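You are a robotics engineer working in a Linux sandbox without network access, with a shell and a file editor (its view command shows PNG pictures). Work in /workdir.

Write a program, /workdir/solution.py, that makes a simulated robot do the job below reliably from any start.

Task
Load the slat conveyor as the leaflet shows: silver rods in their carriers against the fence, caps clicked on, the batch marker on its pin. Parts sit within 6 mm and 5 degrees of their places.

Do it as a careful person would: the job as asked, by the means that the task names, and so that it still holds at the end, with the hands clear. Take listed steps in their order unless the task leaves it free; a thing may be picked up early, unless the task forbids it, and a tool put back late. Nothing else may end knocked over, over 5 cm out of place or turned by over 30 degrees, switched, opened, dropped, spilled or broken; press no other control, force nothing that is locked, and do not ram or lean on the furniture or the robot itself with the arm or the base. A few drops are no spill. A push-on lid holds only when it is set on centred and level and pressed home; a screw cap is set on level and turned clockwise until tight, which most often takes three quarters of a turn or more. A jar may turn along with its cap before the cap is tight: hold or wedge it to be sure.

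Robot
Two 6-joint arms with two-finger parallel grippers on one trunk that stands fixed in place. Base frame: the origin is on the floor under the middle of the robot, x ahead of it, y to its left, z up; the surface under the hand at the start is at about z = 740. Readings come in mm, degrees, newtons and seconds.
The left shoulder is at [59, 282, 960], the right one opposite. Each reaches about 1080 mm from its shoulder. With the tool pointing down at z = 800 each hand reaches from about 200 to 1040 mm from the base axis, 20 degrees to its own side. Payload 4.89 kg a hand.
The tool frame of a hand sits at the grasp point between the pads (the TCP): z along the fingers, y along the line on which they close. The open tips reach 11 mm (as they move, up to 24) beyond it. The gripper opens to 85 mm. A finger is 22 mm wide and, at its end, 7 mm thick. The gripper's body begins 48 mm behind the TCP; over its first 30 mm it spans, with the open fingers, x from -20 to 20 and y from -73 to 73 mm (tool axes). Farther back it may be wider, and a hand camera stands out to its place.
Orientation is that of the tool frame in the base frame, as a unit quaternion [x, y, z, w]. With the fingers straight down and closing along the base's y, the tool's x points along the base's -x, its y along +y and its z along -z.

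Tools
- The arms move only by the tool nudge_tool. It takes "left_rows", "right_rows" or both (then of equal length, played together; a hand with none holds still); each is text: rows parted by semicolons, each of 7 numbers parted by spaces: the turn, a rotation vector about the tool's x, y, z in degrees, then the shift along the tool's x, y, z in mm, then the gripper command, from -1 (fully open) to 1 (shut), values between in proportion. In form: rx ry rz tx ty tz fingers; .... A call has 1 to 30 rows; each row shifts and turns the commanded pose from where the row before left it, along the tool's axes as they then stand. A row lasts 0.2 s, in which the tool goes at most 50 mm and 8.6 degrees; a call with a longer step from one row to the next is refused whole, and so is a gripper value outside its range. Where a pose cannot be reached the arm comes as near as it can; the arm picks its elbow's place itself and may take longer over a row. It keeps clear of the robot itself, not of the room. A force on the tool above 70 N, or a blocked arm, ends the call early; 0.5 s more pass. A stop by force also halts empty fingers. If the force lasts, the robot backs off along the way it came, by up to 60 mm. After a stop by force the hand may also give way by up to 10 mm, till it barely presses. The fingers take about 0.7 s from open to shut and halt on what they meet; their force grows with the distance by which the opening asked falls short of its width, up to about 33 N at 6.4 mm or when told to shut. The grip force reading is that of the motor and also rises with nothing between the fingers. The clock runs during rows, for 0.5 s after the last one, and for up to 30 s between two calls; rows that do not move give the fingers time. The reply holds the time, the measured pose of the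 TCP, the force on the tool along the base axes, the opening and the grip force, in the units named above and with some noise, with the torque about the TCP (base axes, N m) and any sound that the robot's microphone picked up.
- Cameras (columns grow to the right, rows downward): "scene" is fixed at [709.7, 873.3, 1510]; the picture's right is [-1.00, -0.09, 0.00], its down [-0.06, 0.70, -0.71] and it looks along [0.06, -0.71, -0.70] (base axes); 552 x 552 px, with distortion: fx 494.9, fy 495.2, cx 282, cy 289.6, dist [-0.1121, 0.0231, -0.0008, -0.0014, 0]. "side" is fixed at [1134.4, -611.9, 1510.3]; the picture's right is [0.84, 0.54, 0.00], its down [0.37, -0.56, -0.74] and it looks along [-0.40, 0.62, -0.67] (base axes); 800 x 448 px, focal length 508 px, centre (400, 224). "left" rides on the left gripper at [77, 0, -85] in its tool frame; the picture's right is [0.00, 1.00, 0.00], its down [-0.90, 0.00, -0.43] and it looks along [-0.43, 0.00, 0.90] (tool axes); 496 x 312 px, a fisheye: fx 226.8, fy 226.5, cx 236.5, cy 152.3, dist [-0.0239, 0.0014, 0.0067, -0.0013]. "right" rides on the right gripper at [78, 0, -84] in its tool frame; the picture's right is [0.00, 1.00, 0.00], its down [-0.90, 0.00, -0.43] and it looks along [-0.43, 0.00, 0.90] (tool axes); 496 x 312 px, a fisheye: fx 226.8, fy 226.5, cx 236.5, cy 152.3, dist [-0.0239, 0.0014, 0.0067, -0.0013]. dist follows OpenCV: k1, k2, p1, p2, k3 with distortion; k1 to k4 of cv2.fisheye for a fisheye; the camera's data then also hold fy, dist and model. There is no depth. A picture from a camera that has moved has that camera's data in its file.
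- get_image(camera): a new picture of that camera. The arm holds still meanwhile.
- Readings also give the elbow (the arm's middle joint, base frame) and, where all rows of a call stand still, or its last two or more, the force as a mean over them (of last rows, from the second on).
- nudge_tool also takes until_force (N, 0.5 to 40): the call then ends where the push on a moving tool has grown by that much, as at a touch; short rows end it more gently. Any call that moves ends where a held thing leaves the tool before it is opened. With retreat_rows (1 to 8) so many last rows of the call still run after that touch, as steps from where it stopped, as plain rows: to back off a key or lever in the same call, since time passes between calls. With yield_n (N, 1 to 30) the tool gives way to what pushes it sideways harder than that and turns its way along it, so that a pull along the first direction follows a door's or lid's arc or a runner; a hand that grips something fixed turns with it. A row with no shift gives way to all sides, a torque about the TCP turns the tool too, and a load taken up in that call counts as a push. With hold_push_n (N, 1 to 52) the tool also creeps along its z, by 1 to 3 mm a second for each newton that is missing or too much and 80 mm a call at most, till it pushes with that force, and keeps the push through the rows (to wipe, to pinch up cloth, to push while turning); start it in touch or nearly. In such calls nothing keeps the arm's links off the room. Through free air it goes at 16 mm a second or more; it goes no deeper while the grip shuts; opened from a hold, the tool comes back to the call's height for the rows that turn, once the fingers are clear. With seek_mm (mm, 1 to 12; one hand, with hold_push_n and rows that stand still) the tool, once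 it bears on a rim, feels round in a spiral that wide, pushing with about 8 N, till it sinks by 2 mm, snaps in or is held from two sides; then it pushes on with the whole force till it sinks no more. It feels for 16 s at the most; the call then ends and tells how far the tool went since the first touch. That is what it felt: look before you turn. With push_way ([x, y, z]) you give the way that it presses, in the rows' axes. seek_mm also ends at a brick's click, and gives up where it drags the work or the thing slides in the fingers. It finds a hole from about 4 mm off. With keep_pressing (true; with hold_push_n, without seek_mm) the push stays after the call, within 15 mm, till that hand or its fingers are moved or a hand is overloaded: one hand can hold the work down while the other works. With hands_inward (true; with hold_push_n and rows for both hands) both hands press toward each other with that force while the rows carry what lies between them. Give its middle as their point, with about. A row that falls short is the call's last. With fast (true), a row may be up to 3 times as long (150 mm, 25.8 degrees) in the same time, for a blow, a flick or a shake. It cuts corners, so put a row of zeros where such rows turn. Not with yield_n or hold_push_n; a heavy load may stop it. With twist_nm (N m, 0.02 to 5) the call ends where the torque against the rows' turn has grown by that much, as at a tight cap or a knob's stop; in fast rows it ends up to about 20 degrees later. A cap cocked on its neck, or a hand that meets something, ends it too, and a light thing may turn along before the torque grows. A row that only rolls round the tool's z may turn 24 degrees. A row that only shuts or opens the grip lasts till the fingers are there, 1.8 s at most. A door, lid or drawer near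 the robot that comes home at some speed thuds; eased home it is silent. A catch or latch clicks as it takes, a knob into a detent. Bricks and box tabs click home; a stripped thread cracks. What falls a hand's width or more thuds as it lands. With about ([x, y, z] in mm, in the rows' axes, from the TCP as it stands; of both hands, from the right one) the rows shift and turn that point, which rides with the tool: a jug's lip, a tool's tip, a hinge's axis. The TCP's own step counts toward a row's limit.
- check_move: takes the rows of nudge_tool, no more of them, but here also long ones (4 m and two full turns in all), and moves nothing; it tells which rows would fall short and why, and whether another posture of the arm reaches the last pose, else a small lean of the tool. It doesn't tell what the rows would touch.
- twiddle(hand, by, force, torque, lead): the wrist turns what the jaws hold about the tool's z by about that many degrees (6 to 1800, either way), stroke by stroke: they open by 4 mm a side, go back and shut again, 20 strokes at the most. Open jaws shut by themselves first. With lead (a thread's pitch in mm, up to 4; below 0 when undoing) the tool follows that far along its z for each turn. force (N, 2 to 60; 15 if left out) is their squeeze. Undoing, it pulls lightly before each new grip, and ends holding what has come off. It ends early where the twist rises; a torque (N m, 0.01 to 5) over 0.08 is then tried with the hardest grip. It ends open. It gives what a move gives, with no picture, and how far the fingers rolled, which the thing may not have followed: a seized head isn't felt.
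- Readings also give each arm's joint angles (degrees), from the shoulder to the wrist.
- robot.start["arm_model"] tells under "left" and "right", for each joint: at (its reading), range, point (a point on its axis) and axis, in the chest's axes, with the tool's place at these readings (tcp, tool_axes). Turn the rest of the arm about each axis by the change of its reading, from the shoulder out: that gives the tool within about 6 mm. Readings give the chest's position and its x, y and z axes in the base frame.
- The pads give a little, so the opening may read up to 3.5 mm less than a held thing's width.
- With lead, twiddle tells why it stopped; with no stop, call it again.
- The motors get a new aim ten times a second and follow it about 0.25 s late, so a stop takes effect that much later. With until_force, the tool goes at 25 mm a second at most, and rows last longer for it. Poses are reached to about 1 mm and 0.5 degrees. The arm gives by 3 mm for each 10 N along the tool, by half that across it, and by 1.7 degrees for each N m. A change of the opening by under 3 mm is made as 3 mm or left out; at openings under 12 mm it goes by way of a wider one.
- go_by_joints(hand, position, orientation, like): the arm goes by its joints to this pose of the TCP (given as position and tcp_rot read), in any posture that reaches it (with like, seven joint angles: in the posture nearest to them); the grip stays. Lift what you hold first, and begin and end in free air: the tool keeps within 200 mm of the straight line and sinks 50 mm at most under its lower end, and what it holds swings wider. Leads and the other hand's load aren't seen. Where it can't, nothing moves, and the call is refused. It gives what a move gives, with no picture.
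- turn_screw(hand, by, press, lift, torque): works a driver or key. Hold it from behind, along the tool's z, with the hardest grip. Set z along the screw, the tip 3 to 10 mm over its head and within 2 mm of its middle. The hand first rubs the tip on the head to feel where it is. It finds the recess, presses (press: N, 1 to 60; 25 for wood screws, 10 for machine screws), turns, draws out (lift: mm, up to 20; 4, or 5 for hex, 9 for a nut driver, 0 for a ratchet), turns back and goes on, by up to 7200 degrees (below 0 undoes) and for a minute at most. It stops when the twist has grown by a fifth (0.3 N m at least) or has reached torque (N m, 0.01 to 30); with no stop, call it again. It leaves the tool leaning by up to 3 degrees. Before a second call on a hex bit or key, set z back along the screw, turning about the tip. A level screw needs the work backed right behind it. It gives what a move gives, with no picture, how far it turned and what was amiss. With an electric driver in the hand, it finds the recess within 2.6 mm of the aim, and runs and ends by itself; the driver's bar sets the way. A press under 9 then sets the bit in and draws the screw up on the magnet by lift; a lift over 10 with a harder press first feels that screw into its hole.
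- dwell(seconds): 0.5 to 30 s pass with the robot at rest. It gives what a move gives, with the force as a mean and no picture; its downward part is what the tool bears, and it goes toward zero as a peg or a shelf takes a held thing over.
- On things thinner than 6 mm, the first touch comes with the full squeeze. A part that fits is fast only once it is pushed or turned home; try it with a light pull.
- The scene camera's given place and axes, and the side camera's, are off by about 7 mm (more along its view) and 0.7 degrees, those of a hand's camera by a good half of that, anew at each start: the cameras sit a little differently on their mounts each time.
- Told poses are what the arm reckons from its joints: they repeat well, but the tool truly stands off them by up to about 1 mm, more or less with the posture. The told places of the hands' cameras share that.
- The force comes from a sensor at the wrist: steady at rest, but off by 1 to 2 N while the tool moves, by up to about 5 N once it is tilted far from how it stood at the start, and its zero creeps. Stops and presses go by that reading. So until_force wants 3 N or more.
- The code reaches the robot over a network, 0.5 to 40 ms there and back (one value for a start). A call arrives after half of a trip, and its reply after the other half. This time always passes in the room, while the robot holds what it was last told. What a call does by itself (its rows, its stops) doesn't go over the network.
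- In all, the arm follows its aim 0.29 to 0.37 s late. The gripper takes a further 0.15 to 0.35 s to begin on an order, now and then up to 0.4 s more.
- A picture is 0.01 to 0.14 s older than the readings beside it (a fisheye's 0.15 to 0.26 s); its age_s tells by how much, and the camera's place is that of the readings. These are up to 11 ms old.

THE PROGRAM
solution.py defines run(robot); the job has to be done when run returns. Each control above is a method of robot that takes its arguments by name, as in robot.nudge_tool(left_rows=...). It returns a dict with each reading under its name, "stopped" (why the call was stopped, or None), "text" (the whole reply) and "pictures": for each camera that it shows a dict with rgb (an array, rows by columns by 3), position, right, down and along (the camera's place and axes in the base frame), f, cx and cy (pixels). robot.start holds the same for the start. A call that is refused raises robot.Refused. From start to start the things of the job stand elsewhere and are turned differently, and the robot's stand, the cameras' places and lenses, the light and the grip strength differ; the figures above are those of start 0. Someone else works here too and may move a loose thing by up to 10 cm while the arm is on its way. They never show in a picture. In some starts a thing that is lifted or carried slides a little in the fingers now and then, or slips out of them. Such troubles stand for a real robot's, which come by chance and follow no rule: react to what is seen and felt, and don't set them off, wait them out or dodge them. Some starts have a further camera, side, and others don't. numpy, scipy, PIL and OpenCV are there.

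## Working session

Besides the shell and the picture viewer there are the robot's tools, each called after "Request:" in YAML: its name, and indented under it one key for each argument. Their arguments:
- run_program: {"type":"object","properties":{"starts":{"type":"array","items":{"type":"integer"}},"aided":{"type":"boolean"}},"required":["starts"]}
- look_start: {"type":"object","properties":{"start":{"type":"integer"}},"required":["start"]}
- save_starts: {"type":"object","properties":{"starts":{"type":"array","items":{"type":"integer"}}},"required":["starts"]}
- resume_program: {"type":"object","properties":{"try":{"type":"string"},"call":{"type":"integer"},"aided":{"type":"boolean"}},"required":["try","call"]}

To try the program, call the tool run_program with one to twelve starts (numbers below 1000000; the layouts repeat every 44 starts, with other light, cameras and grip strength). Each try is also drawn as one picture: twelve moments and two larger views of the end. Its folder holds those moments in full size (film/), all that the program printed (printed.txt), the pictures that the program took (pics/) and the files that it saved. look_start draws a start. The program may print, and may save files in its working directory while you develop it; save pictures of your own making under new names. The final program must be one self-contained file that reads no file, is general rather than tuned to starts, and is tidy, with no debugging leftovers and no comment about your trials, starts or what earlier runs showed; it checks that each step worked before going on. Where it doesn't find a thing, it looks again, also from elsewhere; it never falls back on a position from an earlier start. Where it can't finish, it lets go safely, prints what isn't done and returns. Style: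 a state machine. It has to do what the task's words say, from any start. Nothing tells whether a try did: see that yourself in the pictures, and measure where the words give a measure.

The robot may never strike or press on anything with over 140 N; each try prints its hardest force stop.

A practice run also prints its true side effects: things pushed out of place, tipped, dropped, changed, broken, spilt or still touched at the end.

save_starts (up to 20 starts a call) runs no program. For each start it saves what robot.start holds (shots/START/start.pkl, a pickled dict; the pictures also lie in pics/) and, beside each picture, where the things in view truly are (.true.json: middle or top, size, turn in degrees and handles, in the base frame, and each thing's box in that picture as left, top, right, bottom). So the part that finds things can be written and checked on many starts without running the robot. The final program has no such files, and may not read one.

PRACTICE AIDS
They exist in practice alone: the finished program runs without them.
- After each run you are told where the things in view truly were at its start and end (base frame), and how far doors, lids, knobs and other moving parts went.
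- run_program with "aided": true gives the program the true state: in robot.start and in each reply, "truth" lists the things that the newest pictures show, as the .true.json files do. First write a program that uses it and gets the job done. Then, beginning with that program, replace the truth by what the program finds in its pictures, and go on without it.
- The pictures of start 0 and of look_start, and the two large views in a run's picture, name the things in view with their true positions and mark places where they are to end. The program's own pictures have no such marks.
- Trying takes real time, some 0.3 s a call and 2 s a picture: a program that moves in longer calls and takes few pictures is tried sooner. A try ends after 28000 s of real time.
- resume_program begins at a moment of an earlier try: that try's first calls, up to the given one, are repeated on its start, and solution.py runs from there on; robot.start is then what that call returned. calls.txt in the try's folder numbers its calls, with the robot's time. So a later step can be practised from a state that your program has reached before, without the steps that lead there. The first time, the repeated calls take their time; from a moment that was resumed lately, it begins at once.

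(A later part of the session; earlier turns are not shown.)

Request:
run_program:
  starts: [1,8,9,10,11,12,13,14,15,16,17,18]
  aided: true

```text
start 1: the program ran to its end; ended at 744 s after 413 calls; force stops 0; side effects: none; picture: runs/011_start1/film.png
truly, at the start (base frame, mm): medium silver rod middle [786.0, -414.0, 752.0], turned -81.0 degrees; thin silver rod middle [819.0, 402.0, 750.0], turned -97.0 degrees; thick silver rod middle [746.0, 247.0, 756.0], turned 90.0 degrees; thin silver rod middle [755.0, -315.0, 750.0], turned 78.0 degrees; medium silver rod middle [831.0, 318.0, 752.0], turned -79.0 degrees; thick silver rod middle [808.0, -500.0, 756.0], turned 86.0 degrees; thin silver rod middle [786.0, 195.0, 750.0], turned -95.0 degrees; batch marker middle [1072.0, 359.0, 771.0], turned 174.0 degrees; blue rod cap middle [697.0, 97.0, 749.0], turned 79.0 degrees; red rod cap middle [696.0, -94.0, 749.0], turned -118.0 degrees; yellow rod cap middle [745.0, -244.0, 749.0], turned -49.0 degrees; red rod cap middle [774.0, 139.0, 749.0], turned 173.0 degrees; blue rod cap middle [767.0, -175.0, 749.0], turned -71.0 degrees; yellow rod cap middle [800.0, -100.0, 749.0], turned 6.0 degrees; red rod cap middle [755.0, 31.0, 749.0], turned 154.0 degrees
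truly, at the end (base frame, mm): medium silver rod middle [925.0, -137.0, 843.0], turned -90.0 degrees; thin silver rod middle [926.0, 36.0, 841.0], turned -90.0 degrees; thick silver rod middle [925.0, -22.0, 847.0], turned -90.0 degrees; thin silver rod middle [925.0, -254.0, 841.0], turned -90.0 degrees; medium silver rod middle [926.0, 94.0, 843.0], turned -90.0 degrees; thick silver rod middle [925.0, -195.0, 847.0], turned -90.0 degrees; thin silver rod middle [925.0, -80.0, 841.0], turned -90.0 degrees; batch marker middle [958.0, 153.0, 846.0], turned 173.0 degrees; blue rod cap middle [843.0, 94.0, 843.0], turned 90.0 degrees; red rod cap middle [842.0, -79.0, 841.0], turned -90.0 degrees; yellow rod cap middle [842.0, -195.0, 847.0], turned -90.0 degrees; red rod cap middle [843.0, 36.0, 841.0], turned 90.0 degrees; blue rod cap middle [842.0, -137.0, 843.0], turned 90.0 degrees; yellow rod cap middle [842.0, -21.0, 847.0], turned 90.0 degrees; red rod cap middle [842.0, -254.0, 841.0], turned -90.0 degrees

start 8: the program ran to its end; ended at 840 s after 464 calls; force stops 0; side effects: none; picture: runs/011_start8/film.png
truly, at the start (base frame, mm): medium silver rod middle [770.0, -368.0, 752.0], turned -83.0 degrees; thin silver rod middle [793.0, 466.0, 750.0], turned -114.0 degrees; thick silver rod middle [779.0, 300.0, 756.0], turned 84.0 degrees; thin silver rod middle [804.0, -305.0, 750.0], turned 82.0 degrees; medium silver rod middle [797.0, 375.0, 752.0], turned -83.0 degrees; thick silver rod middle [753.0, -443.0, 756.0], turned 89.0 degrees; thin silver rod middle [772.0, 243.0, 750.0], turned -88.0 degrees; batch marker middle [989.0, 342.0, 771.0], turned -75.0 degrees; blue rod cap middle [855.0, -16.0, 749.0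], turned 38.0 degrees; red rod cap middle [733.0, -51.0, 749.0], turned 15.0 degrees; yellow rod cap middle [782.0, -141.0, 749.0], turned 25.0 degrees; red rod cap middle [758.0, 89.0, 749.0], turned 122.0 degrees; blue rod cap middle [791.0, -78.0, 749.0], turned -93.0 degrees; yellow rod cap middle [834.0, 151.0, 749.0], turned 29.0 degrees; red rod cap middle [776.0, -13.0, 749.0], turned 96.0 degrees
truly, at the end (base frame, mm): medium silver rod middle [926.0, -87.0, 843.0], turned -90.0 degrees; thin silver rod middle [926.0, 87.0, 841.0], turned -90.0 degrees; thick silver rod middle [926.0, 29.0, 847.0], turned -90.0 degrees; thin silver rod middle [926.0, -203.0, 841.0], turned -90.0 degrees; medium silver rod middle [924.0, 145.0, 843.0], turned -90.0 degrees; thick silver rod middle [924.0, -146.0, 847.0], turned -90.0 degrees; thin silver rod middle [926.0, -29.0, 841.0], turned -90.0 degrees; batch marker middle [958.0, 203.0, 846.0], turned -75.0 degrees; blue rod cap middle [841.0, 145.0, 843.0], turned -90.0 degrees; red rod cap middle [843.0, -29.0, 841.0], turned 90.0 degrees; yellow rod cap middle [841.0, -145.0, 847.0], turned 90.0 degrees; red rod cap middle [843.0, 87.0, 841.0], turned -90.0 degrees; blue rod cap middle [843.0, -87.0, 843.0], turned 90.0 degrees; yellow rod cap middle [843.0, 29.0, 847.0], turned 90.0 degrees; red rod cap middle [843.0, -203.0, 841.0], turned -90.0 degrees

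start 9: the program ran to its end; ended at 821 s after 457 calls; force stops 0; side effects: none; picture: runs/011_start9/film.png
truly, at the start (base frame, mm): medium silver rod middle [867.0, -346.0, 752.0], turned -91.0 degrees; thin silver rod middle [924.0, 471.0, 750.0], turned -62.0 degrees; thick silver rod middle [851.0, 293.0, 756.0], turned 89.0 degrees; thin silver rod middle [841.0, -260.0, 750.0], turned 75.0 degrees; medium silver rod middle [804.0, 376.0, 752.0], turned -95.0 degrees; thick silver rod middle [921.0, -435.0, 756.0], turned 120.0 degrees; thin silver rod middle [831.0, 236.0, 750.0], turned -90.0 degrees; batch marker middle [967.0, 376.0, 771.0], turned -50.0 degrees; blue rod cap middle [844.0, 66.0, 749.0], turned -7.0 degrees; red rod cap middle [759.0, -122.0, 749.0], turned -69.0 degrees; yellow rod cap middle [831.0, -127.0, 749.0], turned 15.0 degrees; red rod cap middle [822.0, 144.0, 749.0], turned 62.0 degrees; blue rod cap middle [806.0, -47.0, 749.0], turned 112.0 degrees; yellow rod cap middle [783.0, 23.0, 749.0], turned 38.0 degrees; red rod cap middle [757.0, 146.0, 749.0], turned -104.0 degrees
truly, at the end (base frame, mm): medium silver rod middle [976.0, -87.0, 843.0], turned -90.0 degrees; thin silver rod middle [975.0, 86.0, 841.0], turned -90.0 degrees; thick silver rod middle [976.0, -145.0, 847.0], turned -90.0 degrees; thin silver rod middle [976.0, -203.0, 841.0], turned -90.0 degrees; medium silver rod middle [975.0, 145.0, 843.0], turned -90.0 degrees; thick silver rod middle [975.0, 29.0, 847.0], turned -90.0 degrees; thin silver rod middle [975.0, -29.0, 841.0], turned -90.0 degrees; batch marker middle [1008.0, 203.0, 846.0], turned -50.0 degrees; blue rod cap middle [892.0, 145.0, 843.0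], turned 90.0 degrees; red rod cap middle [893.0, -203.0, 841.0], turned -90.0 degrees; yellow rod cap middle [893.0, -145.0, 847.0], turned 90.0 degrees; red rod cap middle [892.0, -29.0, 841.0], turned -90.0 degrees; blue rod cap middle [893.0, -87.0, 843.0], turned 90.0 degrees; yellow rod cap middle [891.0, 29.0, 847.0], turned -90.0 degrees; red rod cap middle [892.0, 86.0, 841.0], turned -90.0 degrees

start 10: the program ran to its end; ended at 825 s after 453 calls; force stops 0; side effects: none; picture: runs/011_start10/film.png
truly, at the start (base frame, mm): medium silver rod middle [714.0, -397.0, 752.0], turned -85.0 degrees; thin silver rod middle [782.0, 408.0, 750.0], turned -84.0 degrees; thick silver rod middle [691.0, 256.0, 756.0], turned 82.0 degrees; thin silver rod middle [699.0, -259.0, 750.0], turned 127.0 degrees; medium silver rod middle [759.0, 341.0, 752.0], turned -91.0 degrees; thick silver rod middle [710.0, -520.0, 756.0], turned 106.0 degrees; thin silver rod middle [648.0, 175.0, 750.0], turned -89.0 degrees; batch marker middle [975.0, 293.0, 771.0], turned 19.0 degrees; blue rod cap middle [717.0, -6.0, 749.0], turned 7.0 degrees; red rod cap middle [723.0, -110.0, 749.0], turned 129.0 degrees; yellow rod cap middle [573.0, -229.0, 749.0], turned -94.0 degrees; red rod cap middle [652.0, 105.0, 749.0], turned 8.0 degrees; blue rod cap middle [675.0, -150.0, 749.0], turned 17.0 degrees; yellow rod cap middle [728.0, 82.0, 749.0], turned 168.0 degrees; red rod cap middle [632.0, 34.0, 749.0], turned 15.0 degrees
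truly, at the end (base frame, mm): medium silver rod middle [825.0, -136.0, 843.0], turned -90.0 degrees; thin silver rod middle [826.0, 37.0, 841.0], turned -90.0 degrees; thick silver rod middle [825.0, -21.0, 847.0], turned -90.0 degrees; thin silver rod middle [825.0, -253.0, 841.0], turned -90.0 degrees; medium silver rod middle [826.0, 95.0, 843.0], turned -89.0 degrees; thick silver rod middle [825.0, -196.0, 847.0], turned -90.0 degrees; thin silver rod middle [826.0, -79.0, 841.0], turned -89.0 degrees; batch marker middle [858.0, 153.0, 846.0], turned 19.0 degrees; blue rod cap middle [743.0, 94.0, 843.0], turned -89.0 degrees; red rod cap middle [742.0, -253.0, 841.0], turned -90.0 degrees; yellow rod cap middle [742.0, -196.0, 847.0], turned -90.0 degrees; red rod cap middle [743.0, -80.0, 841.0], turned 90.0 degrees; blue rod cap middle [742.0, -136.0, 843.0], turned 90.0 degrees; yellow rod cap middle [742.0, -21.0, 847.0], turned -90.0 degrees; red rod cap middle [743.0, 36.0, 841.0], turned -90.0 degrees

start 11: the program ran to its end; ended at 912 s after 512 calls; force stops 0; side effects: none; picture: runs/011_start11/film.png
truly, at the start (base frame, mm): medium silver rod middle [780.0, -235.0, 752.0], turned -84.0 degrees; thin silver rod middle [784.0, 556.0, 750.0], turned -92.0 degrees; thick silver rod middle [704.0, 410.0, 756.0], turned 95.0 degrees; thin silver rod middle [782.0, -149.0, 750.0], turned 68.0 degrees; medium silver rod middle [753.0, 480.0, 752.0], turned -83.0 degrees; thick silver rod middle [823.0, -355.0, 756.0], turned 92.0 degrees; thin silver rod middle [756.0, 317.0, 750.0], turned -90.0 degrees; batch marker middle [963.0, 423.0, 771.0], turned -30.0 degrees; blue rod cap middle [805.0, 138.0, 749.0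], turned 119.0 degrees; red rod cap middle [718.0, -26.0, 749.0], turned 87.0 degrees; yellow rod cap middle [635.0, -89.0, 749.0], turned 14.0 degrees; red rod cap middle [716.0, 239.0, 749.0], turned 149.0 degrees; blue rod cap middle [772.0, 28.0, 749.0], turned -1.0 degrees; yellow rod cap middle [661.0, 124.0, 749.0], turned -55.0 degrees; red rod cap middle [782.0, -25.0, 749.0], turned 71.0 degrees
truly, at the end (base frame, mm): medium silver rod middle [876.0, 12.0, 843.0], turned -90.0 degrees; thin silver rod middle [876.0, 187.0, 841.0], turned -90.0 degrees; thick silver rod middle [876.0, 129.0, 847.0], turned -90.0 degrees; thin silver rod middle [875.0, -103.0, 841.0], turned -90.0 degrees; medium silver rod middle [876.0, 245.0, 843.0], turned -90.0 degrees; thick silver rod middle [875.0, -45.0, 847.0], turned -90.0 degrees; thin silver rod middle [875.0, 70.0, 841.0], turned -90.0 degrees; batch marker middle [908.0, 303.0, 846.0], turned 0.0 degrees; blue rod cap middle [793.0, 245.0, 843.0], turned -90.0 degrees; red rod cap middle [793.0, 186.0, 841.0], turned -90.0 degrees; yellow rod cap middle [792.0, -45.0, 847.0], turned 90.0 degrees; red rod cap middle [834.0, 348.0, 751.0], turned 7.0 degrees; blue rod cap middle [793.0, 12.0, 843.0], turned 90.0 degrees; yellow rod cap middle [793.0, 129.0, 847.0], turned -90.0 degrees; red rod cap middle [792.0, 71.0, 841.0], turned 90.0 degrees
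[40] carry: a move ended early (stopped in row 23 (left hand): the held thing left the tool; the commanded pose is now the measured one)
[330] grasp: a move ended early (stopped in row 9 (left hand): the held thing left the tool; the commanded pose is now the measured one)
[512] Not done: the red cap 406 mm along from the pin is not home.

start 12: the program ran to its end; ended at 835 s after 469 calls; force stops 0; side effects: none; picture: runs/011_start12/film.png
truly, at the start (base frame, mm): medium silver rod middle [745.0, -223.0, 752.0], turned -91.0 degrees; thin silver rod middle [700.0, 572.0, 750.0], turned -119.0 degrees; thick silver rod middle [793.0, 402.0, 756.0], turned 86.0 degrees; thin silver rod middle [708.0, -166.0, 750.0], turned 82.0 degrees; medium silver rod middle [735.0, 476.0, 752.0], turned -92.0 degrees; thick silver rod middle [748.0, -336.0, 756.0], turned 121.0 degrees; thin silver rod middle [741.0, 275.0, 750.0], turned -76.0 degrees; batch marker middle [1047.0, 417.0, 771.0], turned -9.0 degrees; blue rod cap middle [696.0, 152.0, 749.0], turned -175.0 degrees; red rod cap middle [662.0, 7.0, 749.0], turned -41.0 degrees; yellow rod cap middle [755.0, -103.0, 749.0], turned -105.0 degrees; red rod cap middle [625.0, 211.0, 749.0], turned 146.0 degrees; blue rod cap middle [770.0, -27.0, 749.0], turned 43.0 degrees; yellow rod cap middle [773.0, 133.0, 749.0], turned -34.0 degrees; red rod cap middle [722.0, 29.0, 749.0], turned 71.0 degrees
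truly, at the end (base frame, mm): medium silver rod middle [876.0, 13.0, 843.0], turned -90.0 degrees; thin silver rod middle [876.0, 187.0, 841.0], turned -90.0 degrees; thick silver rod middle [829.0, 129.0, 819.0], turned -91.0 degrees; thin silver rod middle [876.0, -104.0, 841.0], turned -90.0 degrees; medium silver rod middle [875.0, 245.0, 843.0], turned -90.0 degrees; thick silver rod middle [876.0, -45.0, 847.0], turned -90.0 degrees; thin silver rod middle [875.0, 70.0, 841.0], turned -89.0 degrees; batch marker middle [908.0, 303.0, 846.0], turned -10.0 degrees; blue rod cap middle [792.0, 245.0, 843.0], turned 90.0 degrees; red rod cap middle [792.0, 69.0, 841.0], turned -89.0 degrees; yellow rod cap middle [793.0, -45.0, 847.0], turned 90.0 degrees; red rod cap middle [793.0, 187.0, 841.0], turned 90.0 degrees; blue rod cap middle [793.0, 13.0, 843.0], turned -90.0 degrees; yellow rod cap middle [772.0, 132.0, 758.0], turned 117.0 degrees; red rod cap middle [793.0, -104.0, 841.0], turned -90.0 degrees
[469] Not done: the yellow cap 174 mm along from the pin is not home.

start 13: the program ran to its end; ended at 812 s after 453 calls; force stops 0; side effects: none; picture: runs/011_start13/film.png
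truly, at the start (base frame, mm): medium silver rod middle [839.0, -418.0, 752.0], turned -115.0 degrees; thin silver rod middle [747.0, 423.0, 750.0], turned -102.0 degrees; thick silver rod middle [721.0, 260.0, 756.0], turned 85.0 degrees; thin silver rod middle [775.0, -312.0, 750.0], turned 74.0 degrees; medium silver rod middle [711.0, 328.0, 752.0], turned -83.0 degrees; thick silver rod middle [815.0, -535.0, 756.0], turned 80.0 degrees; thin silver rod middle [698.0, 206.0, 750.0], turned -86.0 degrees; batch marker middle [895.0, 348.0, 771.0], turned -25.0 degrees; blue rod cap middle [767.0, 116.0, 749.0], turned 106.0 degrees; red rod cap middle [677.0, -176.0, 749.0], turned 32.0 degrees; yellow rod cap middle [791.0, -101.0, 749.0], turned 153.0 degrees; red rod cap middle [634.0, 94.0, 749.0], turned -154.0 degrees; blue rod cap middle [645.0, -254.0, 749.0], turned -174.0 degrees; yellow rod cap middle [644.0, -12.0, 749.0], turned 73.0 degrees; red rod cap middle [612.0, -73.0, 749.0], turned -35.0 degrees
truly, at the end (base frame, mm): medium silver rod middle [874.0, -138.0, 843.0], turned -90.0 degrees; thin silver rod middle [876.0, 37.0, 841.0], turned -90.0 degrees; thick silver rod middle [876.0, -21.0, 847.0], turned -90.0 degrees; thin silver rod middle [876.0, -253.0, 841.0], turned -90.0 degrees; medium silver rod middle [876.0, 94.0, 843.0], turned -90.0 degrees; thick silver rod middle [876.0, -195.0, 847.0], turned -90.0 degrees; thin silver rod middle [876.0, -79.0, 841.0], turned -90.0 degrees; batch marker middle [908.0, 153.0, 846.0], turned -25.0 degrees; blue rod cap middle [793.0, 94.0, 843.0], turned -90.0 degrees; red rod cap middle [793.0, -253.0, 841.0], turned 90.0 degrees; yellow rod cap middle [793.0, -195.0, 847.0],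 turned 90.0 degrees; red rod cap middle [793.0, 36.0, 841.0], turned -90.0 degrees; blue rod cap middle [791.0, -137.0, 843.0], turned -90.0 degrees; yellow rod cap middle [793.0, -21.0, 847.0], turned 90.0 degrees; red rod cap middle [793.0, -79.0, 841.0], turned -90.0 degrees

start 14: the program ran to its end; ended at 736 s after 414 calls; force stops 0; side effects: none; picture: runs/011_start14/film.png
truly, at the start (base frame, mm): medium silver rod middle [777.0, -275.0, 752.0], turned -109.0 degrees; thin silver rod middle [778.0, 574.0, 750.0], turned -88.0 degrees; thick silver rod middle [684.0, 415.0, 756.0], turned 83.0 degrees; thin silver rod middle [676.0, -181.0, 750.0], turned 91.0 degrees; medium silver rod middle [702.0, 481.0, 752.0], turned -93.0 degrees; thick silver rod middle [789.0, -383.0, 756.0], turned 89.0 degrees; thin silver rod middle [647.0, 349.0, 750.0], turned -91.0 degrees; batch marker middle [817.0, 390.0, 771.0], turned -134.0 degrees; blue rod cap middle [630.0, 286.0, 749.0], turned 53.0 degrees; red rod cap middle [595.0, 117.0, 749.0], turned 154.0 degrees; yellow rod cap middle [584.0, -132.0, 749.0], turned 91.0 degrees; red rod cap middle [692.0, 278.0, 749.0], turned 52.0 degrees; blue rod cap middle [663.0, -119.0, 749.0], turned -104.0 degrees; yellow rod cap middle [648.0, 128.0, 749.0], turned -86.0 degrees; red rod cap middle [597.0, 67.0, 749.0], turned 90.0 degrees
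truly, at the end (base frame, mm): medium silver rod middle [826.0, 13.0, 843.0], turned -90.0 degrees; thin silver rod middle [826.0, 187.0, 841.0], turned -90.0 degrees; thick silver rod middle [826.0, 128.0, 847.0], turned -90.0 degrees; thin silver rod middle [826.0, -103.0, 841.0], turned -90.0 degrees; medium silver rod middle [826.0, 245.0, 843.0], turned -90.0 degrees; thick silver rod middle [826.0, -45.0, 847.0], turned -90.0 degrees; thin silver rod middle [826.0, 72.0, 841.0], turned -90.0 degrees; batch marker middle [858.0, 303.0, 846.0], turned -44.0 degrees; blue rod cap middle [743.0, 244.0, 843.0], turned 90.0 degrees; red rod cap middle [743.0, 71.0, 841.0], turned 90.0 degrees; yellow rod cap middle [743.0, -45.0, 847.0], turned 90.0 degrees; red rod cap middle [743.0, 187.0, 841.0], turned -90.0 degrees; blue rod cap middle [743.0, 13.0, 843.0], turned -90.0 degrees; yellow rod cap middle [743.0, 128.0, 847.0], turned -90.0 degrees; red rod cap middle [743.0, -103.0, 841.0], turned 90.0 degrees

start 15: the program ran to its end; ended at 772 s after 439 calls; force stops 0; side effects: none; picture: runs/011_start15/film.png
truly, at the start (base frame, mm): medium silver rod middle [745.0, -338.0, 752.0], turned -88.0 degrees; thin silver rod middle [855.0, 510.0, 750.0], turned -103.0 degrees; thick silver rod middle [745.0, 308.0, 756.0], turned 85.0 degrees; thin silver rod middle [758.0, -285.0, 750.0], turned 85.0 degrees; medium silver rod middle [757.0, 383.0, 752.0], turned -87.0 degrees; thick silver rod middle [831.0, -444.0, 756.0], turned 125.0 degrees; thin silver rod middle [720.0, 231.0, 750.0], turned -90.0 degrees; batch marker middle [1066.0, 314.0, 771.0], turned -133.0 degrees; blue rod cap middle [752.0, 82.0, 749.0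], turned -4.0 degrees; red rod cap middle [674.0, -124.0, 749.0], turned -32.0 degrees; yellow rod cap middle [727.0, -85.0, 749.0], turned 162.0 degrees; red rod cap middle [674.0, 75.0, 749.0], turned -38.0 degrees; blue rod cap middle [646.0, -174.0, 749.0], turned 152.0 degrees; yellow rod cap middle [765.0, 15.0, 749.0], turned -7.0 degrees; red rod cap middle [643.0, 122.0, 749.0], turned -145.0 degrees
truly, at the end (base frame, mm): medium silver rod middle [875.0, -87.0, 843.0], turned -90.0 degrees; thin silver rod middle [876.0, 87.0, 841.0], turned -90.0 degrees; thick silver rod middle [875.0, 28.0, 847.0], turned -90.0 degrees; thin silver rod middle [875.0, -204.0, 841.0], turned -90.0 degrees; medium silver rod middle [876.0, 145.0, 843.0], turned -90.0 degrees; thick silver rod middle [875.0, -145.0, 847.0], turned -90.0 degrees; thin silver rod middle [876.0, -30.0, 841.0], turned -90.0 degrees; batch marker middle [908.0, 203.0, 846.0], turned -133.0 degrees; blue rod cap middle [793.0, 145.0, 843.0], turned 90.0 degrees; red rod cap middle [792.0, -203.0, 841.0], turned -90.0 degrees; yellow rod cap middle [792.0, 29.0, 847.0], turned -90.0 degrees; red rod cap middle [793.0, -30.0, 841.0], turned -90.0 degrees; blue rod cap middle [792.0, -87.0, 843.0], turned 90.0 degrees; yellow rod cap middle [792.0, -145.0, 847.0], turned 90.0 degrees; red rod cap middle [793.0, 86.0, 841.0], turned -90.0 degrees

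start 16: the program ran to its end; ended at 866 s after 488 calls; force stops 0; side effects: none; picture: runs/011_start16/film.png
truly, at the start (base frame, mm): medium silver rod middle [723.0, -361.0, 752.0], turned -112.0 degrees; thin silver rod middle [655.0, 449.0, 750.0], turned -64.0 degrees; thick silver rod middle [707.0, 306.0, 756.0], turned 83.0 degrees; thin silver rod middle [708.0, -265.0, 750.0], turned 84.0 degrees; medium silver rod middle [692.0, 368.0, 752.0], turned -87.0 degrees; thick silver rod middle [764.0, -454.0, 756.0], turned 89.0 degrees; thin silver rod middle [679.0, 246.0, 750.0], turned -89.0 degrees; batch marker middle [863.0, 310.0, 771.0], turned -77.0 degrees; blue rod cap middle [698.0, 106.0, 749.0], turned 75.0 degrees; red rod cap middle [657.0, -164.0, 749.0], turned -68.0 degrees; yellow rod cap middle [678.0, -94.0, 749.0], turned 83.0 degrees; red rod cap middle [582.0, 62.0, 749.0], turned -154.0 degrees; blue rod cap middle [693.0, -3.0, 749.0], turned 164.0 degrees; yellow rod cap middle [636.0, 10.0, 749.0], turned 21.0 degrees; red rod cap middle [578.0, -99.0, 749.0], turned 154.0 degrees
truly, at the end (base frame, mm): medium silver rod middle [826.0, -87.0, 843.0], turned -90.0 degrees; thin silver rod middle [826.0, 87.0, 841.0], turned -90.0 degrees; thick silver rod middle [826.0, 28.0, 847.0], turned -90.0 degrees; thin silver rod middle [826.0, -203.0, 841.0], turned -90.0 degrees; medium silver rod middle [826.0, 145.0, 843.0], turned -90.0 degrees; thick silver rod middle [826.0, -146.0, 847.0], turned -90.0 degrees; thin silver rod middle [826.0, -30.0, 841.0], turned -90.0 degrees; batch marker middle [858.0, 203.0, 846.0], turned -16.0 degrees; blue rod cap middle [743.0, -87.0, 843.0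], turned -90.0 degrees; red rod cap middle [743.0, -203.0, 841.0], turned 90.0 degrees; yellow rod cap middle [743.0, -146.0, 847.0], turned -90.0 degrees; red rod cap middle [743.0, 86.0, 841.0], turned -90.0 degrees; blue rod cap middle [743.0, 144.0, 843.0], turned -90.0 degrees; yellow rod cap middle [743.0, 28.0, 847.0], turned -90.0 degrees; red rod cap middle [743.0, -30.0, 841.0], turned 90.0 degrees
[259] grasp: the blue cap is no longer where it was

start 17: the program ran to its end; ended at 746 s after 412 calls; force stops 0; side effects: none; picture: runs/011_start17/film.png
truly, at the start (base frame, mm): medium silver rod middle [812.0, -345.0, 752.0], turned -90.0 degrees; thin silver rod middle [813.0, 503.0, 750.0], turned -118.0 degrees; thick silver rod middle [703.0, 302.0, 756.0], turned 88.0 degrees; thin silver rod middle [763.0, -231.0, 750.0], turned 117.0 degrees; medium silver rod middle [805.0, 376.0, 752.0], turned -91.0 degrees; thick silver rod middle [723.0, -427.0, 756.0], turned 66.0 degrees; thin silver rod middle [733.0, 223.0, 750.0], turned -96.0 degrees; batch marker middle [851.0, 307.0, 771.0], turned 69.0 degrees; blue rod cap middle [729.0, 75.0, 749.0], turned 105.0 degrees; red rod cap middle [643.0, 70.0, 749.0], turned 64.0 degrees; yellow rod cap middle [635.0, -200.0, 749.0], turned -91.0 degrees; red rod cap middle [632.0, 158.0, 749.0], turned 51.0 degrees; blue rod cap middle [666.0, -120.0, 749.0], turned -18.0 degrees; yellow rod cap middle [753.0, -65.0, 749.0], turned -168.0 degrees; red rod cap middle [632.0, -39.0, 749.0], turned -70.0 degrees
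truly, at the end (base frame, mm): medium silver rod middle [876.0, -87.0, 843.0], turned -90.0 degrees; thin silver rod middle [876.0, 87.0, 841.0], turned -89.0 degrees; thick silver rod middle [876.0, 29.0, 847.0], turned -90.0 degrees; thin silver rod middle [876.0, -203.0, 841.0], turned -90.0 degrees; medium silver rod middle [876.0, 144.0, 843.0], turned -90.0 degrees; thick silver rod middle [876.0, -146.0, 847.0], turned -90.0 degrees; thin silver rod middle [876.0, -29.0, 841.0], turned -90.0 degrees; batch marker middle [908.0, 203.0, 846.0], turned 129.0 degrees; blue rod cap middle [793.0, 144.0, 843.0], turned -90.0 degrees; red rod cap middle [793.0, -29.0, 841.0], turned 90.0 degrees; yellow rod cap middle [793.0, 29.0, 847.0], turned -90.0 degrees; red rod cap middle [793.0, 86.0, 841.0], turned 91.0 degrees; blue rod cap middle [793.0, -87.0, 843.0], turned -90.0 degrees; yellow rod cap middle [793.0, -146.0, 847.0], turned -90.0 degrees; red rod cap middle [793.0, -204.0, 841.0], turned -90.0 degrees

start 18: the program ran to its end; ended at 842 s after 490 calls; force stops 0; side effects: none; picture: runs/011_start18/film.png
truly, at the start (base frame, mm): medium silver rod middle [665.0, -278.0, 752.0], turned -90.0 degrees; thin silver rod middle [686.0, 531.0, 750.0], turned -55.0 degrees; thick silver rod middle [656.0, 355.0, 756.0], turned 87.0 degrees; thin silver rod middle [752.0, -221.0, 750.0], turned 90.0 degrees; medium silver rod middle [651.0, 424.0, 752.0], turned -89.0 degrees; thick silver rod middle [714.0, -358.0, 756.0], turned 80.0 degrees; thin silver rod middle [655.0, 296.0, 750.0], turned -92.0 degrees; batch marker middle [898.0, 361.0, 771.0], turned -152.0 degrees; blue rod cap middle [675.0, 107.0, 749.0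], turned -66.0 degrees; red rod cap middle [564.0, 99.0, 749.0], turned 91.0 degrees; yellow rod cap middle [625.0, -129.0, 749.0], turned -4.0 degrees; red rod cap middle [725.0, 109.0, 749.0], turned 102.0 degrees; blue rod cap middle [628.0, -61.0, 749.0], turned 178.0 degrees; yellow rod cap middle [758.0, -10.0, 749.0], turned -95.0 degrees; red rod cap middle [696.0, 53.0, 749.0], turned -167.0 degrees
truly, at the end (base frame, mm): medium silver rod middle [826.0, -37.0, 843.0], turned -90.0 degrees; thin silver rod middle [825.0, 137.0, 841.0], turned -90.0 degrees; thick silver rod middle [826.0, 79.0, 847.0], turned -90.0 degrees; thin silver rod middle [826.0, -154.0, 841.0], turned -90.0 degrees; medium silver rod middle [826.0, 195.0, 843.0], turned -90.0 degrees; thick silver rod middle [826.0, -95.0, 847.0], turned -90.0 degrees; thin silver rod middle [825.0, 21.0, 841.0], turned -90.0 degrees; batch marker middle [858.0, 253.0, 846.0], turned -92.0 degrees; blue rod cap middle [743.0, 195.0, 843.0], turned 90.0 degrees; red rod cap middle [742.0, 136.0, 841.0], turned 90.0 degrees; yellow rod cap middle [743.0, -95.0, 847.0], turned -90.0 degrees; red rod cap middle [742.0, 21.0, 841.0], turned 90.0 degrees; blue rod cap middle [743.0, -36.0, 843.0], turned -90.0 degrees; yellow rod cap middle [743.0, 78.0, 847.0], turned 90.0 degrees; red rod cap middle [743.0, -154.0, 841.0], turned 90.0 degrees
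[364] grasp: the blue cap is no longer where it was
```

```bash
cd /workdir/w; awk '$1>=300' ../runs/011_start12/dev.txt | grep -v -E "state" | cut -c1-200 | head -70; python3 a5.py 011_start{1,8,9,10,11,12,13,14,15,16,17,18} | grep -v "cap.*/[0-3]$" | cut -c1-200
```

```text
305 t513 cap short 0.29 [-0.7 -1.1  0.9]
306 t515 heard snap
306 t515 cap pushed [12.7  0.   0.   0.   0. ] [-21.8   0.2   0.4] [snap]
311 t521 home red cap [ 2.8 -0.1 -0.2] 0.93 46 None
311 t521 plan 10 left yellow cap@[-265.    0.    9.]^[-0.0, -0.0, -1.0] [-257.2    0.    28.3    0.   -22. ] 58.00 drop(yellow cap@[-115.2   29.   107.3]^[1.0, 0.0, 0.0] y0 True)
314 t526 inspect yellow cap@[-265.    0.    9.]^[-0.0, -0.0, -1.0] fit(yellow cap@[-264.3   -1.6    9. ]^[0.0, 0.0, -1.0] q1.00 n46)
317 t529 inspect yellow cap@[-264.3   -1.6    9. ]^[0.0, 0.0, -1.0] fit(yellow cap@[-264.4   -1.3    9. ]^[0.0, 0.0, -1.0] q1.00 n46)
319 t534 width yellow cap 34.10 [ 0.2 -0.3 -0.4]
322 t540 hold yellow cap@[-149.2   28.4  107.2]^[1.0, 0.01, 0.0] fit(yellow cap@[-148.7   28.1  107.5]^[1.0, 0.01, 0.0] q0.78 n23)
324 t544 cap short 12.96 [ 1.  -0.8  1. ]
325 t562 cap seek [-0.   3.8 -2.3 -1.5  0.2] time: 561.9
left_position: [773.4, 132.4, 852.2]
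left_tcp_rot: [0.016, 0.827, 0.002, 0.562]
left_force: [-5.2, -17.4, 2.6]
left_mean force: [-6.63, -0.94, 1.56]
left_ft_torque: [-0.02, 0.23, -0.08]
left_width: 34.1
left_gripper_force: 24.1
left_joint angles: [16.5, 54.8, 0.0, 100.5, 222.8, 104.5, 4.6]
left_elbow: [391.1, 315.2, 1204.8]
right_position: [499.3, -499.1, 1061.1]
right_tcp_rot: [-0.002, 1.0, -0.001, -0.001]
right_force: [-0.1, 0.2, -0.5]
right_mean force: [-0.01, 0.12, -0.19]
right_ft_torque: [-0.01, -0.02, 0.02]
right_width: 85.2
right_gripper_force: 0.1
right_joint angles: [-27.5, -7.8, 0.0, 109.3, 101.4, 90.2, -27.7]
right_elbow: [11.9, -387.1, 1381.0]
left joints allow a turn about the tool's z of: [180.0, -170.0]
the left tool went since the first touch: [-0.4, 3.9, -2.2]
chest position: [-0.2, -0.2, 960.1]
chest axes: [[1.0, 0.0, 0.0002], [0.0, 1.0, 0.0004], [-0.0002, -0.0004, 1.0]]
326 t564 heard snap
326 t564 cap pushed [13.   3.8 -2.3 -1.5  0.2] [-24.6 -16.4   2.5] [snap]
331 t571 home yellow cap [0. 0. 0.] 0.00 46 None
331 t571 plan 11 left red cap@[-246.3  -93.4    9. ]^[0.0, 0.0, -1.0] [-238.2  -93.4   29.1    0.   -22. ] 46.00 drop(red cap@[-115.2  -29.   101.3]^[1.0, 0.0, 0.0] y0 True)
334 t576 inspect red cap@[-246.3  -93.4    9. ]^[0.0, 0.0, -1.0] fit(red cap@[-246.8  -92.8    9. ]^[0.0, 0.0, -1.0] q1.00 n46)
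337 t579 inspect red cap@[-246.8  -92.8    9. ]^[0.0, 0.0, -1.0] fit(red cap@[-246.9  -92.9    9. ]^[0.0, 0.0, -1.0] q1.00 n46)
339 t584 width red cap 22.10 [-0.1  0.5 -0.2]
342 t590 hold red cap@[-149.8  -29.3  100.5]^[1.0, 0.01, -0.0] fit(red cap@[-149.5  -29.4  100.7]^[1.0, 0.01, 0.02] q0.93 n15)
345 t596 cap short 0.09 [-1.4 -0.5  1.5]
346 t598 heard snap
346 t598 cap pushed [2.4 0.  0.  0.  0. ] [ 1.  -0.5  1.2] [snap]
351 t604 home red cap [-2.9 -1.5 -1. ] 0.80 46 None
351 t604 plan 12 right blue cap@[-138.4 -126.6    9. ]^[0.0, 0.0, -1.0] [-149.1 -132.8   28.7 -150.   -32. ] 51.00 drop(blue cap@[-115.2  -87.   103.8]^[1.0, 0.0, 0.0] y0 True)
355 t616 inspect blue cap@[-138.4 -126.6    9. ]^[0.0, 0.0, -1.0] fit(blue cap@[-138.  -126.9    9. ]^[0.0, 0.0, -1.0] q1.00 n46)
358 t620 inspect blue cap@[-138.  -126.9    9. ]^[0.0, 0.0, -1.0] fit(blue cap@[-138.1 -126.6    9. ]^[0.0, 0.0, -1.0] q1.00 n36)
360 t624 width blue cap 26.90 [-0.3 -0.4 -0.4]
363 t632 hold blue cap@[-149.3  -87.9  103.2]^[1.0, 0.0, -0.01] fit(blue cap@[-149.   -87.9  103.5]^[1.0, 0.0, -0.01] q1.00 n15)
365 t637 cap short 1.46 [-4.3  1.   0.9]
366 t640 heard snap
366 t640 cap pushed [11.5  0.   0.   0.   0. ] [-26.8  -0.6   0.8] [snap]
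371 t645 home blue cap [ 0.3  0.1 -1.4] 0.94 36 None
371 t645 plan 13 right yellow cap@[-154.1 -202.2    9. ]^[0.0, 0.0, -1.0] [-160.8 -206.1   28.3 -150.   -22. ] 58.00 drop(yellow cap@[-115.2 -145.   107.3]^[1.0, 0.0, 0.0] y0 True)
374 t652 inspect yellow cap@[-154.1 -202.2    9. ]^[0.0, 0.0, -1.0] fit(yellow cap@[-152.6 -202.6    9. ]^[0.0, 0.0, -1.0] q1.00 n46)
377 t656 inspect yellow cap@[-152.6 -202.6    9. ]^[0.0, 0.0, -1.0] fit(yellow cap@[-153.  -202.4    9. ]^[0.0, 0.0, -1.0] q1.00 n46)
380 t661 width yellow cap 34.10 [ 0.3 -0.1  0.5]
383 t670 hold yellow cap@[-150.  -144.7  106.8]^[1.0, -0.0, 0.01] fit(yellow cap@[-149.5 -145.1  107.3]^[1.0, -0.0, 0.03] q1.00 n25)
385 t675 cap short 0.97 [-4.3  1.6  1.1]
386 t677 heard snap
386 t677 cap pushed [12.  0.  0.  0.  0.] [-22.3  -0.4   1.1] [snap]
391 t683 home yellow cap [ 3.5  0.6 -1.2] 0.89 46 None
391 t683 plan 14 right red cap@[-185.9  -71.     9. ]^[0.0, 0.0, -1.0] [-189.9  -78.    29.1 -120.   -22. ] 46.00 drop(red cap@[-115.2 -203.   101.3]^[1.0, 0.0, 0.0] y0 True)
394 t689 inspect red cap@[-185.9  -71.     9. ]^[0.0, 0.0, -1.0] fit(red cap@[-185.3  -70.9    9. ]^[0.0, 0.0, -1.0] q1.00 n46)
397 t693 inspect red cap@[-185.3  -70.9    9. ]^[0.0, 0.0, -1.0] fit(red cap@[-185.2  -70.4    9. ]^[0.0, 0.0, -1.0] q1.00 n46)
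399 t696 width red cap 22.10 [0.3 0.3 0.3]
402 t704 hold red cap@[-149.  -203.2  101.5]^[1.0, 0.0, 0.0] fit(red cap@[-148.5 -203.1  101.8]^[1.0, 0.0, 0.04] q0.79 n14)
408 t713 cap short 1.37 [-4.2  1.2  1.1]
409 t716 heard snap
011_start8 thin silver rod 147:[0,0,0]/0 153:[0,0,-2]/3
011_start9 thin silver rod 135:[0,0,0]/0 144:[-1,0,-3]/4
011_start10 blue rod cap 365:[0,0,0]/0 367:[0,1,-2]/4
011_start11 thin silver rod 129:[0,0,0]/0 135:[1,0,2]/2
011_start11 thick silver rod 235:[0,0,0]/0 237:[0,2,1]/1
011_start11 red rod cap 329:[0,0,0]/0 330:[67,7,122]/89 331:[109,45,138]/90
011_start12 thin silver rod 222:[0,0,0]/0 234:[1,2,2]/0
011_start16 thick silver rod 172:[0,0,0]/0 174:[1,-1,3]/3 182:[1,-1,0]/0
```

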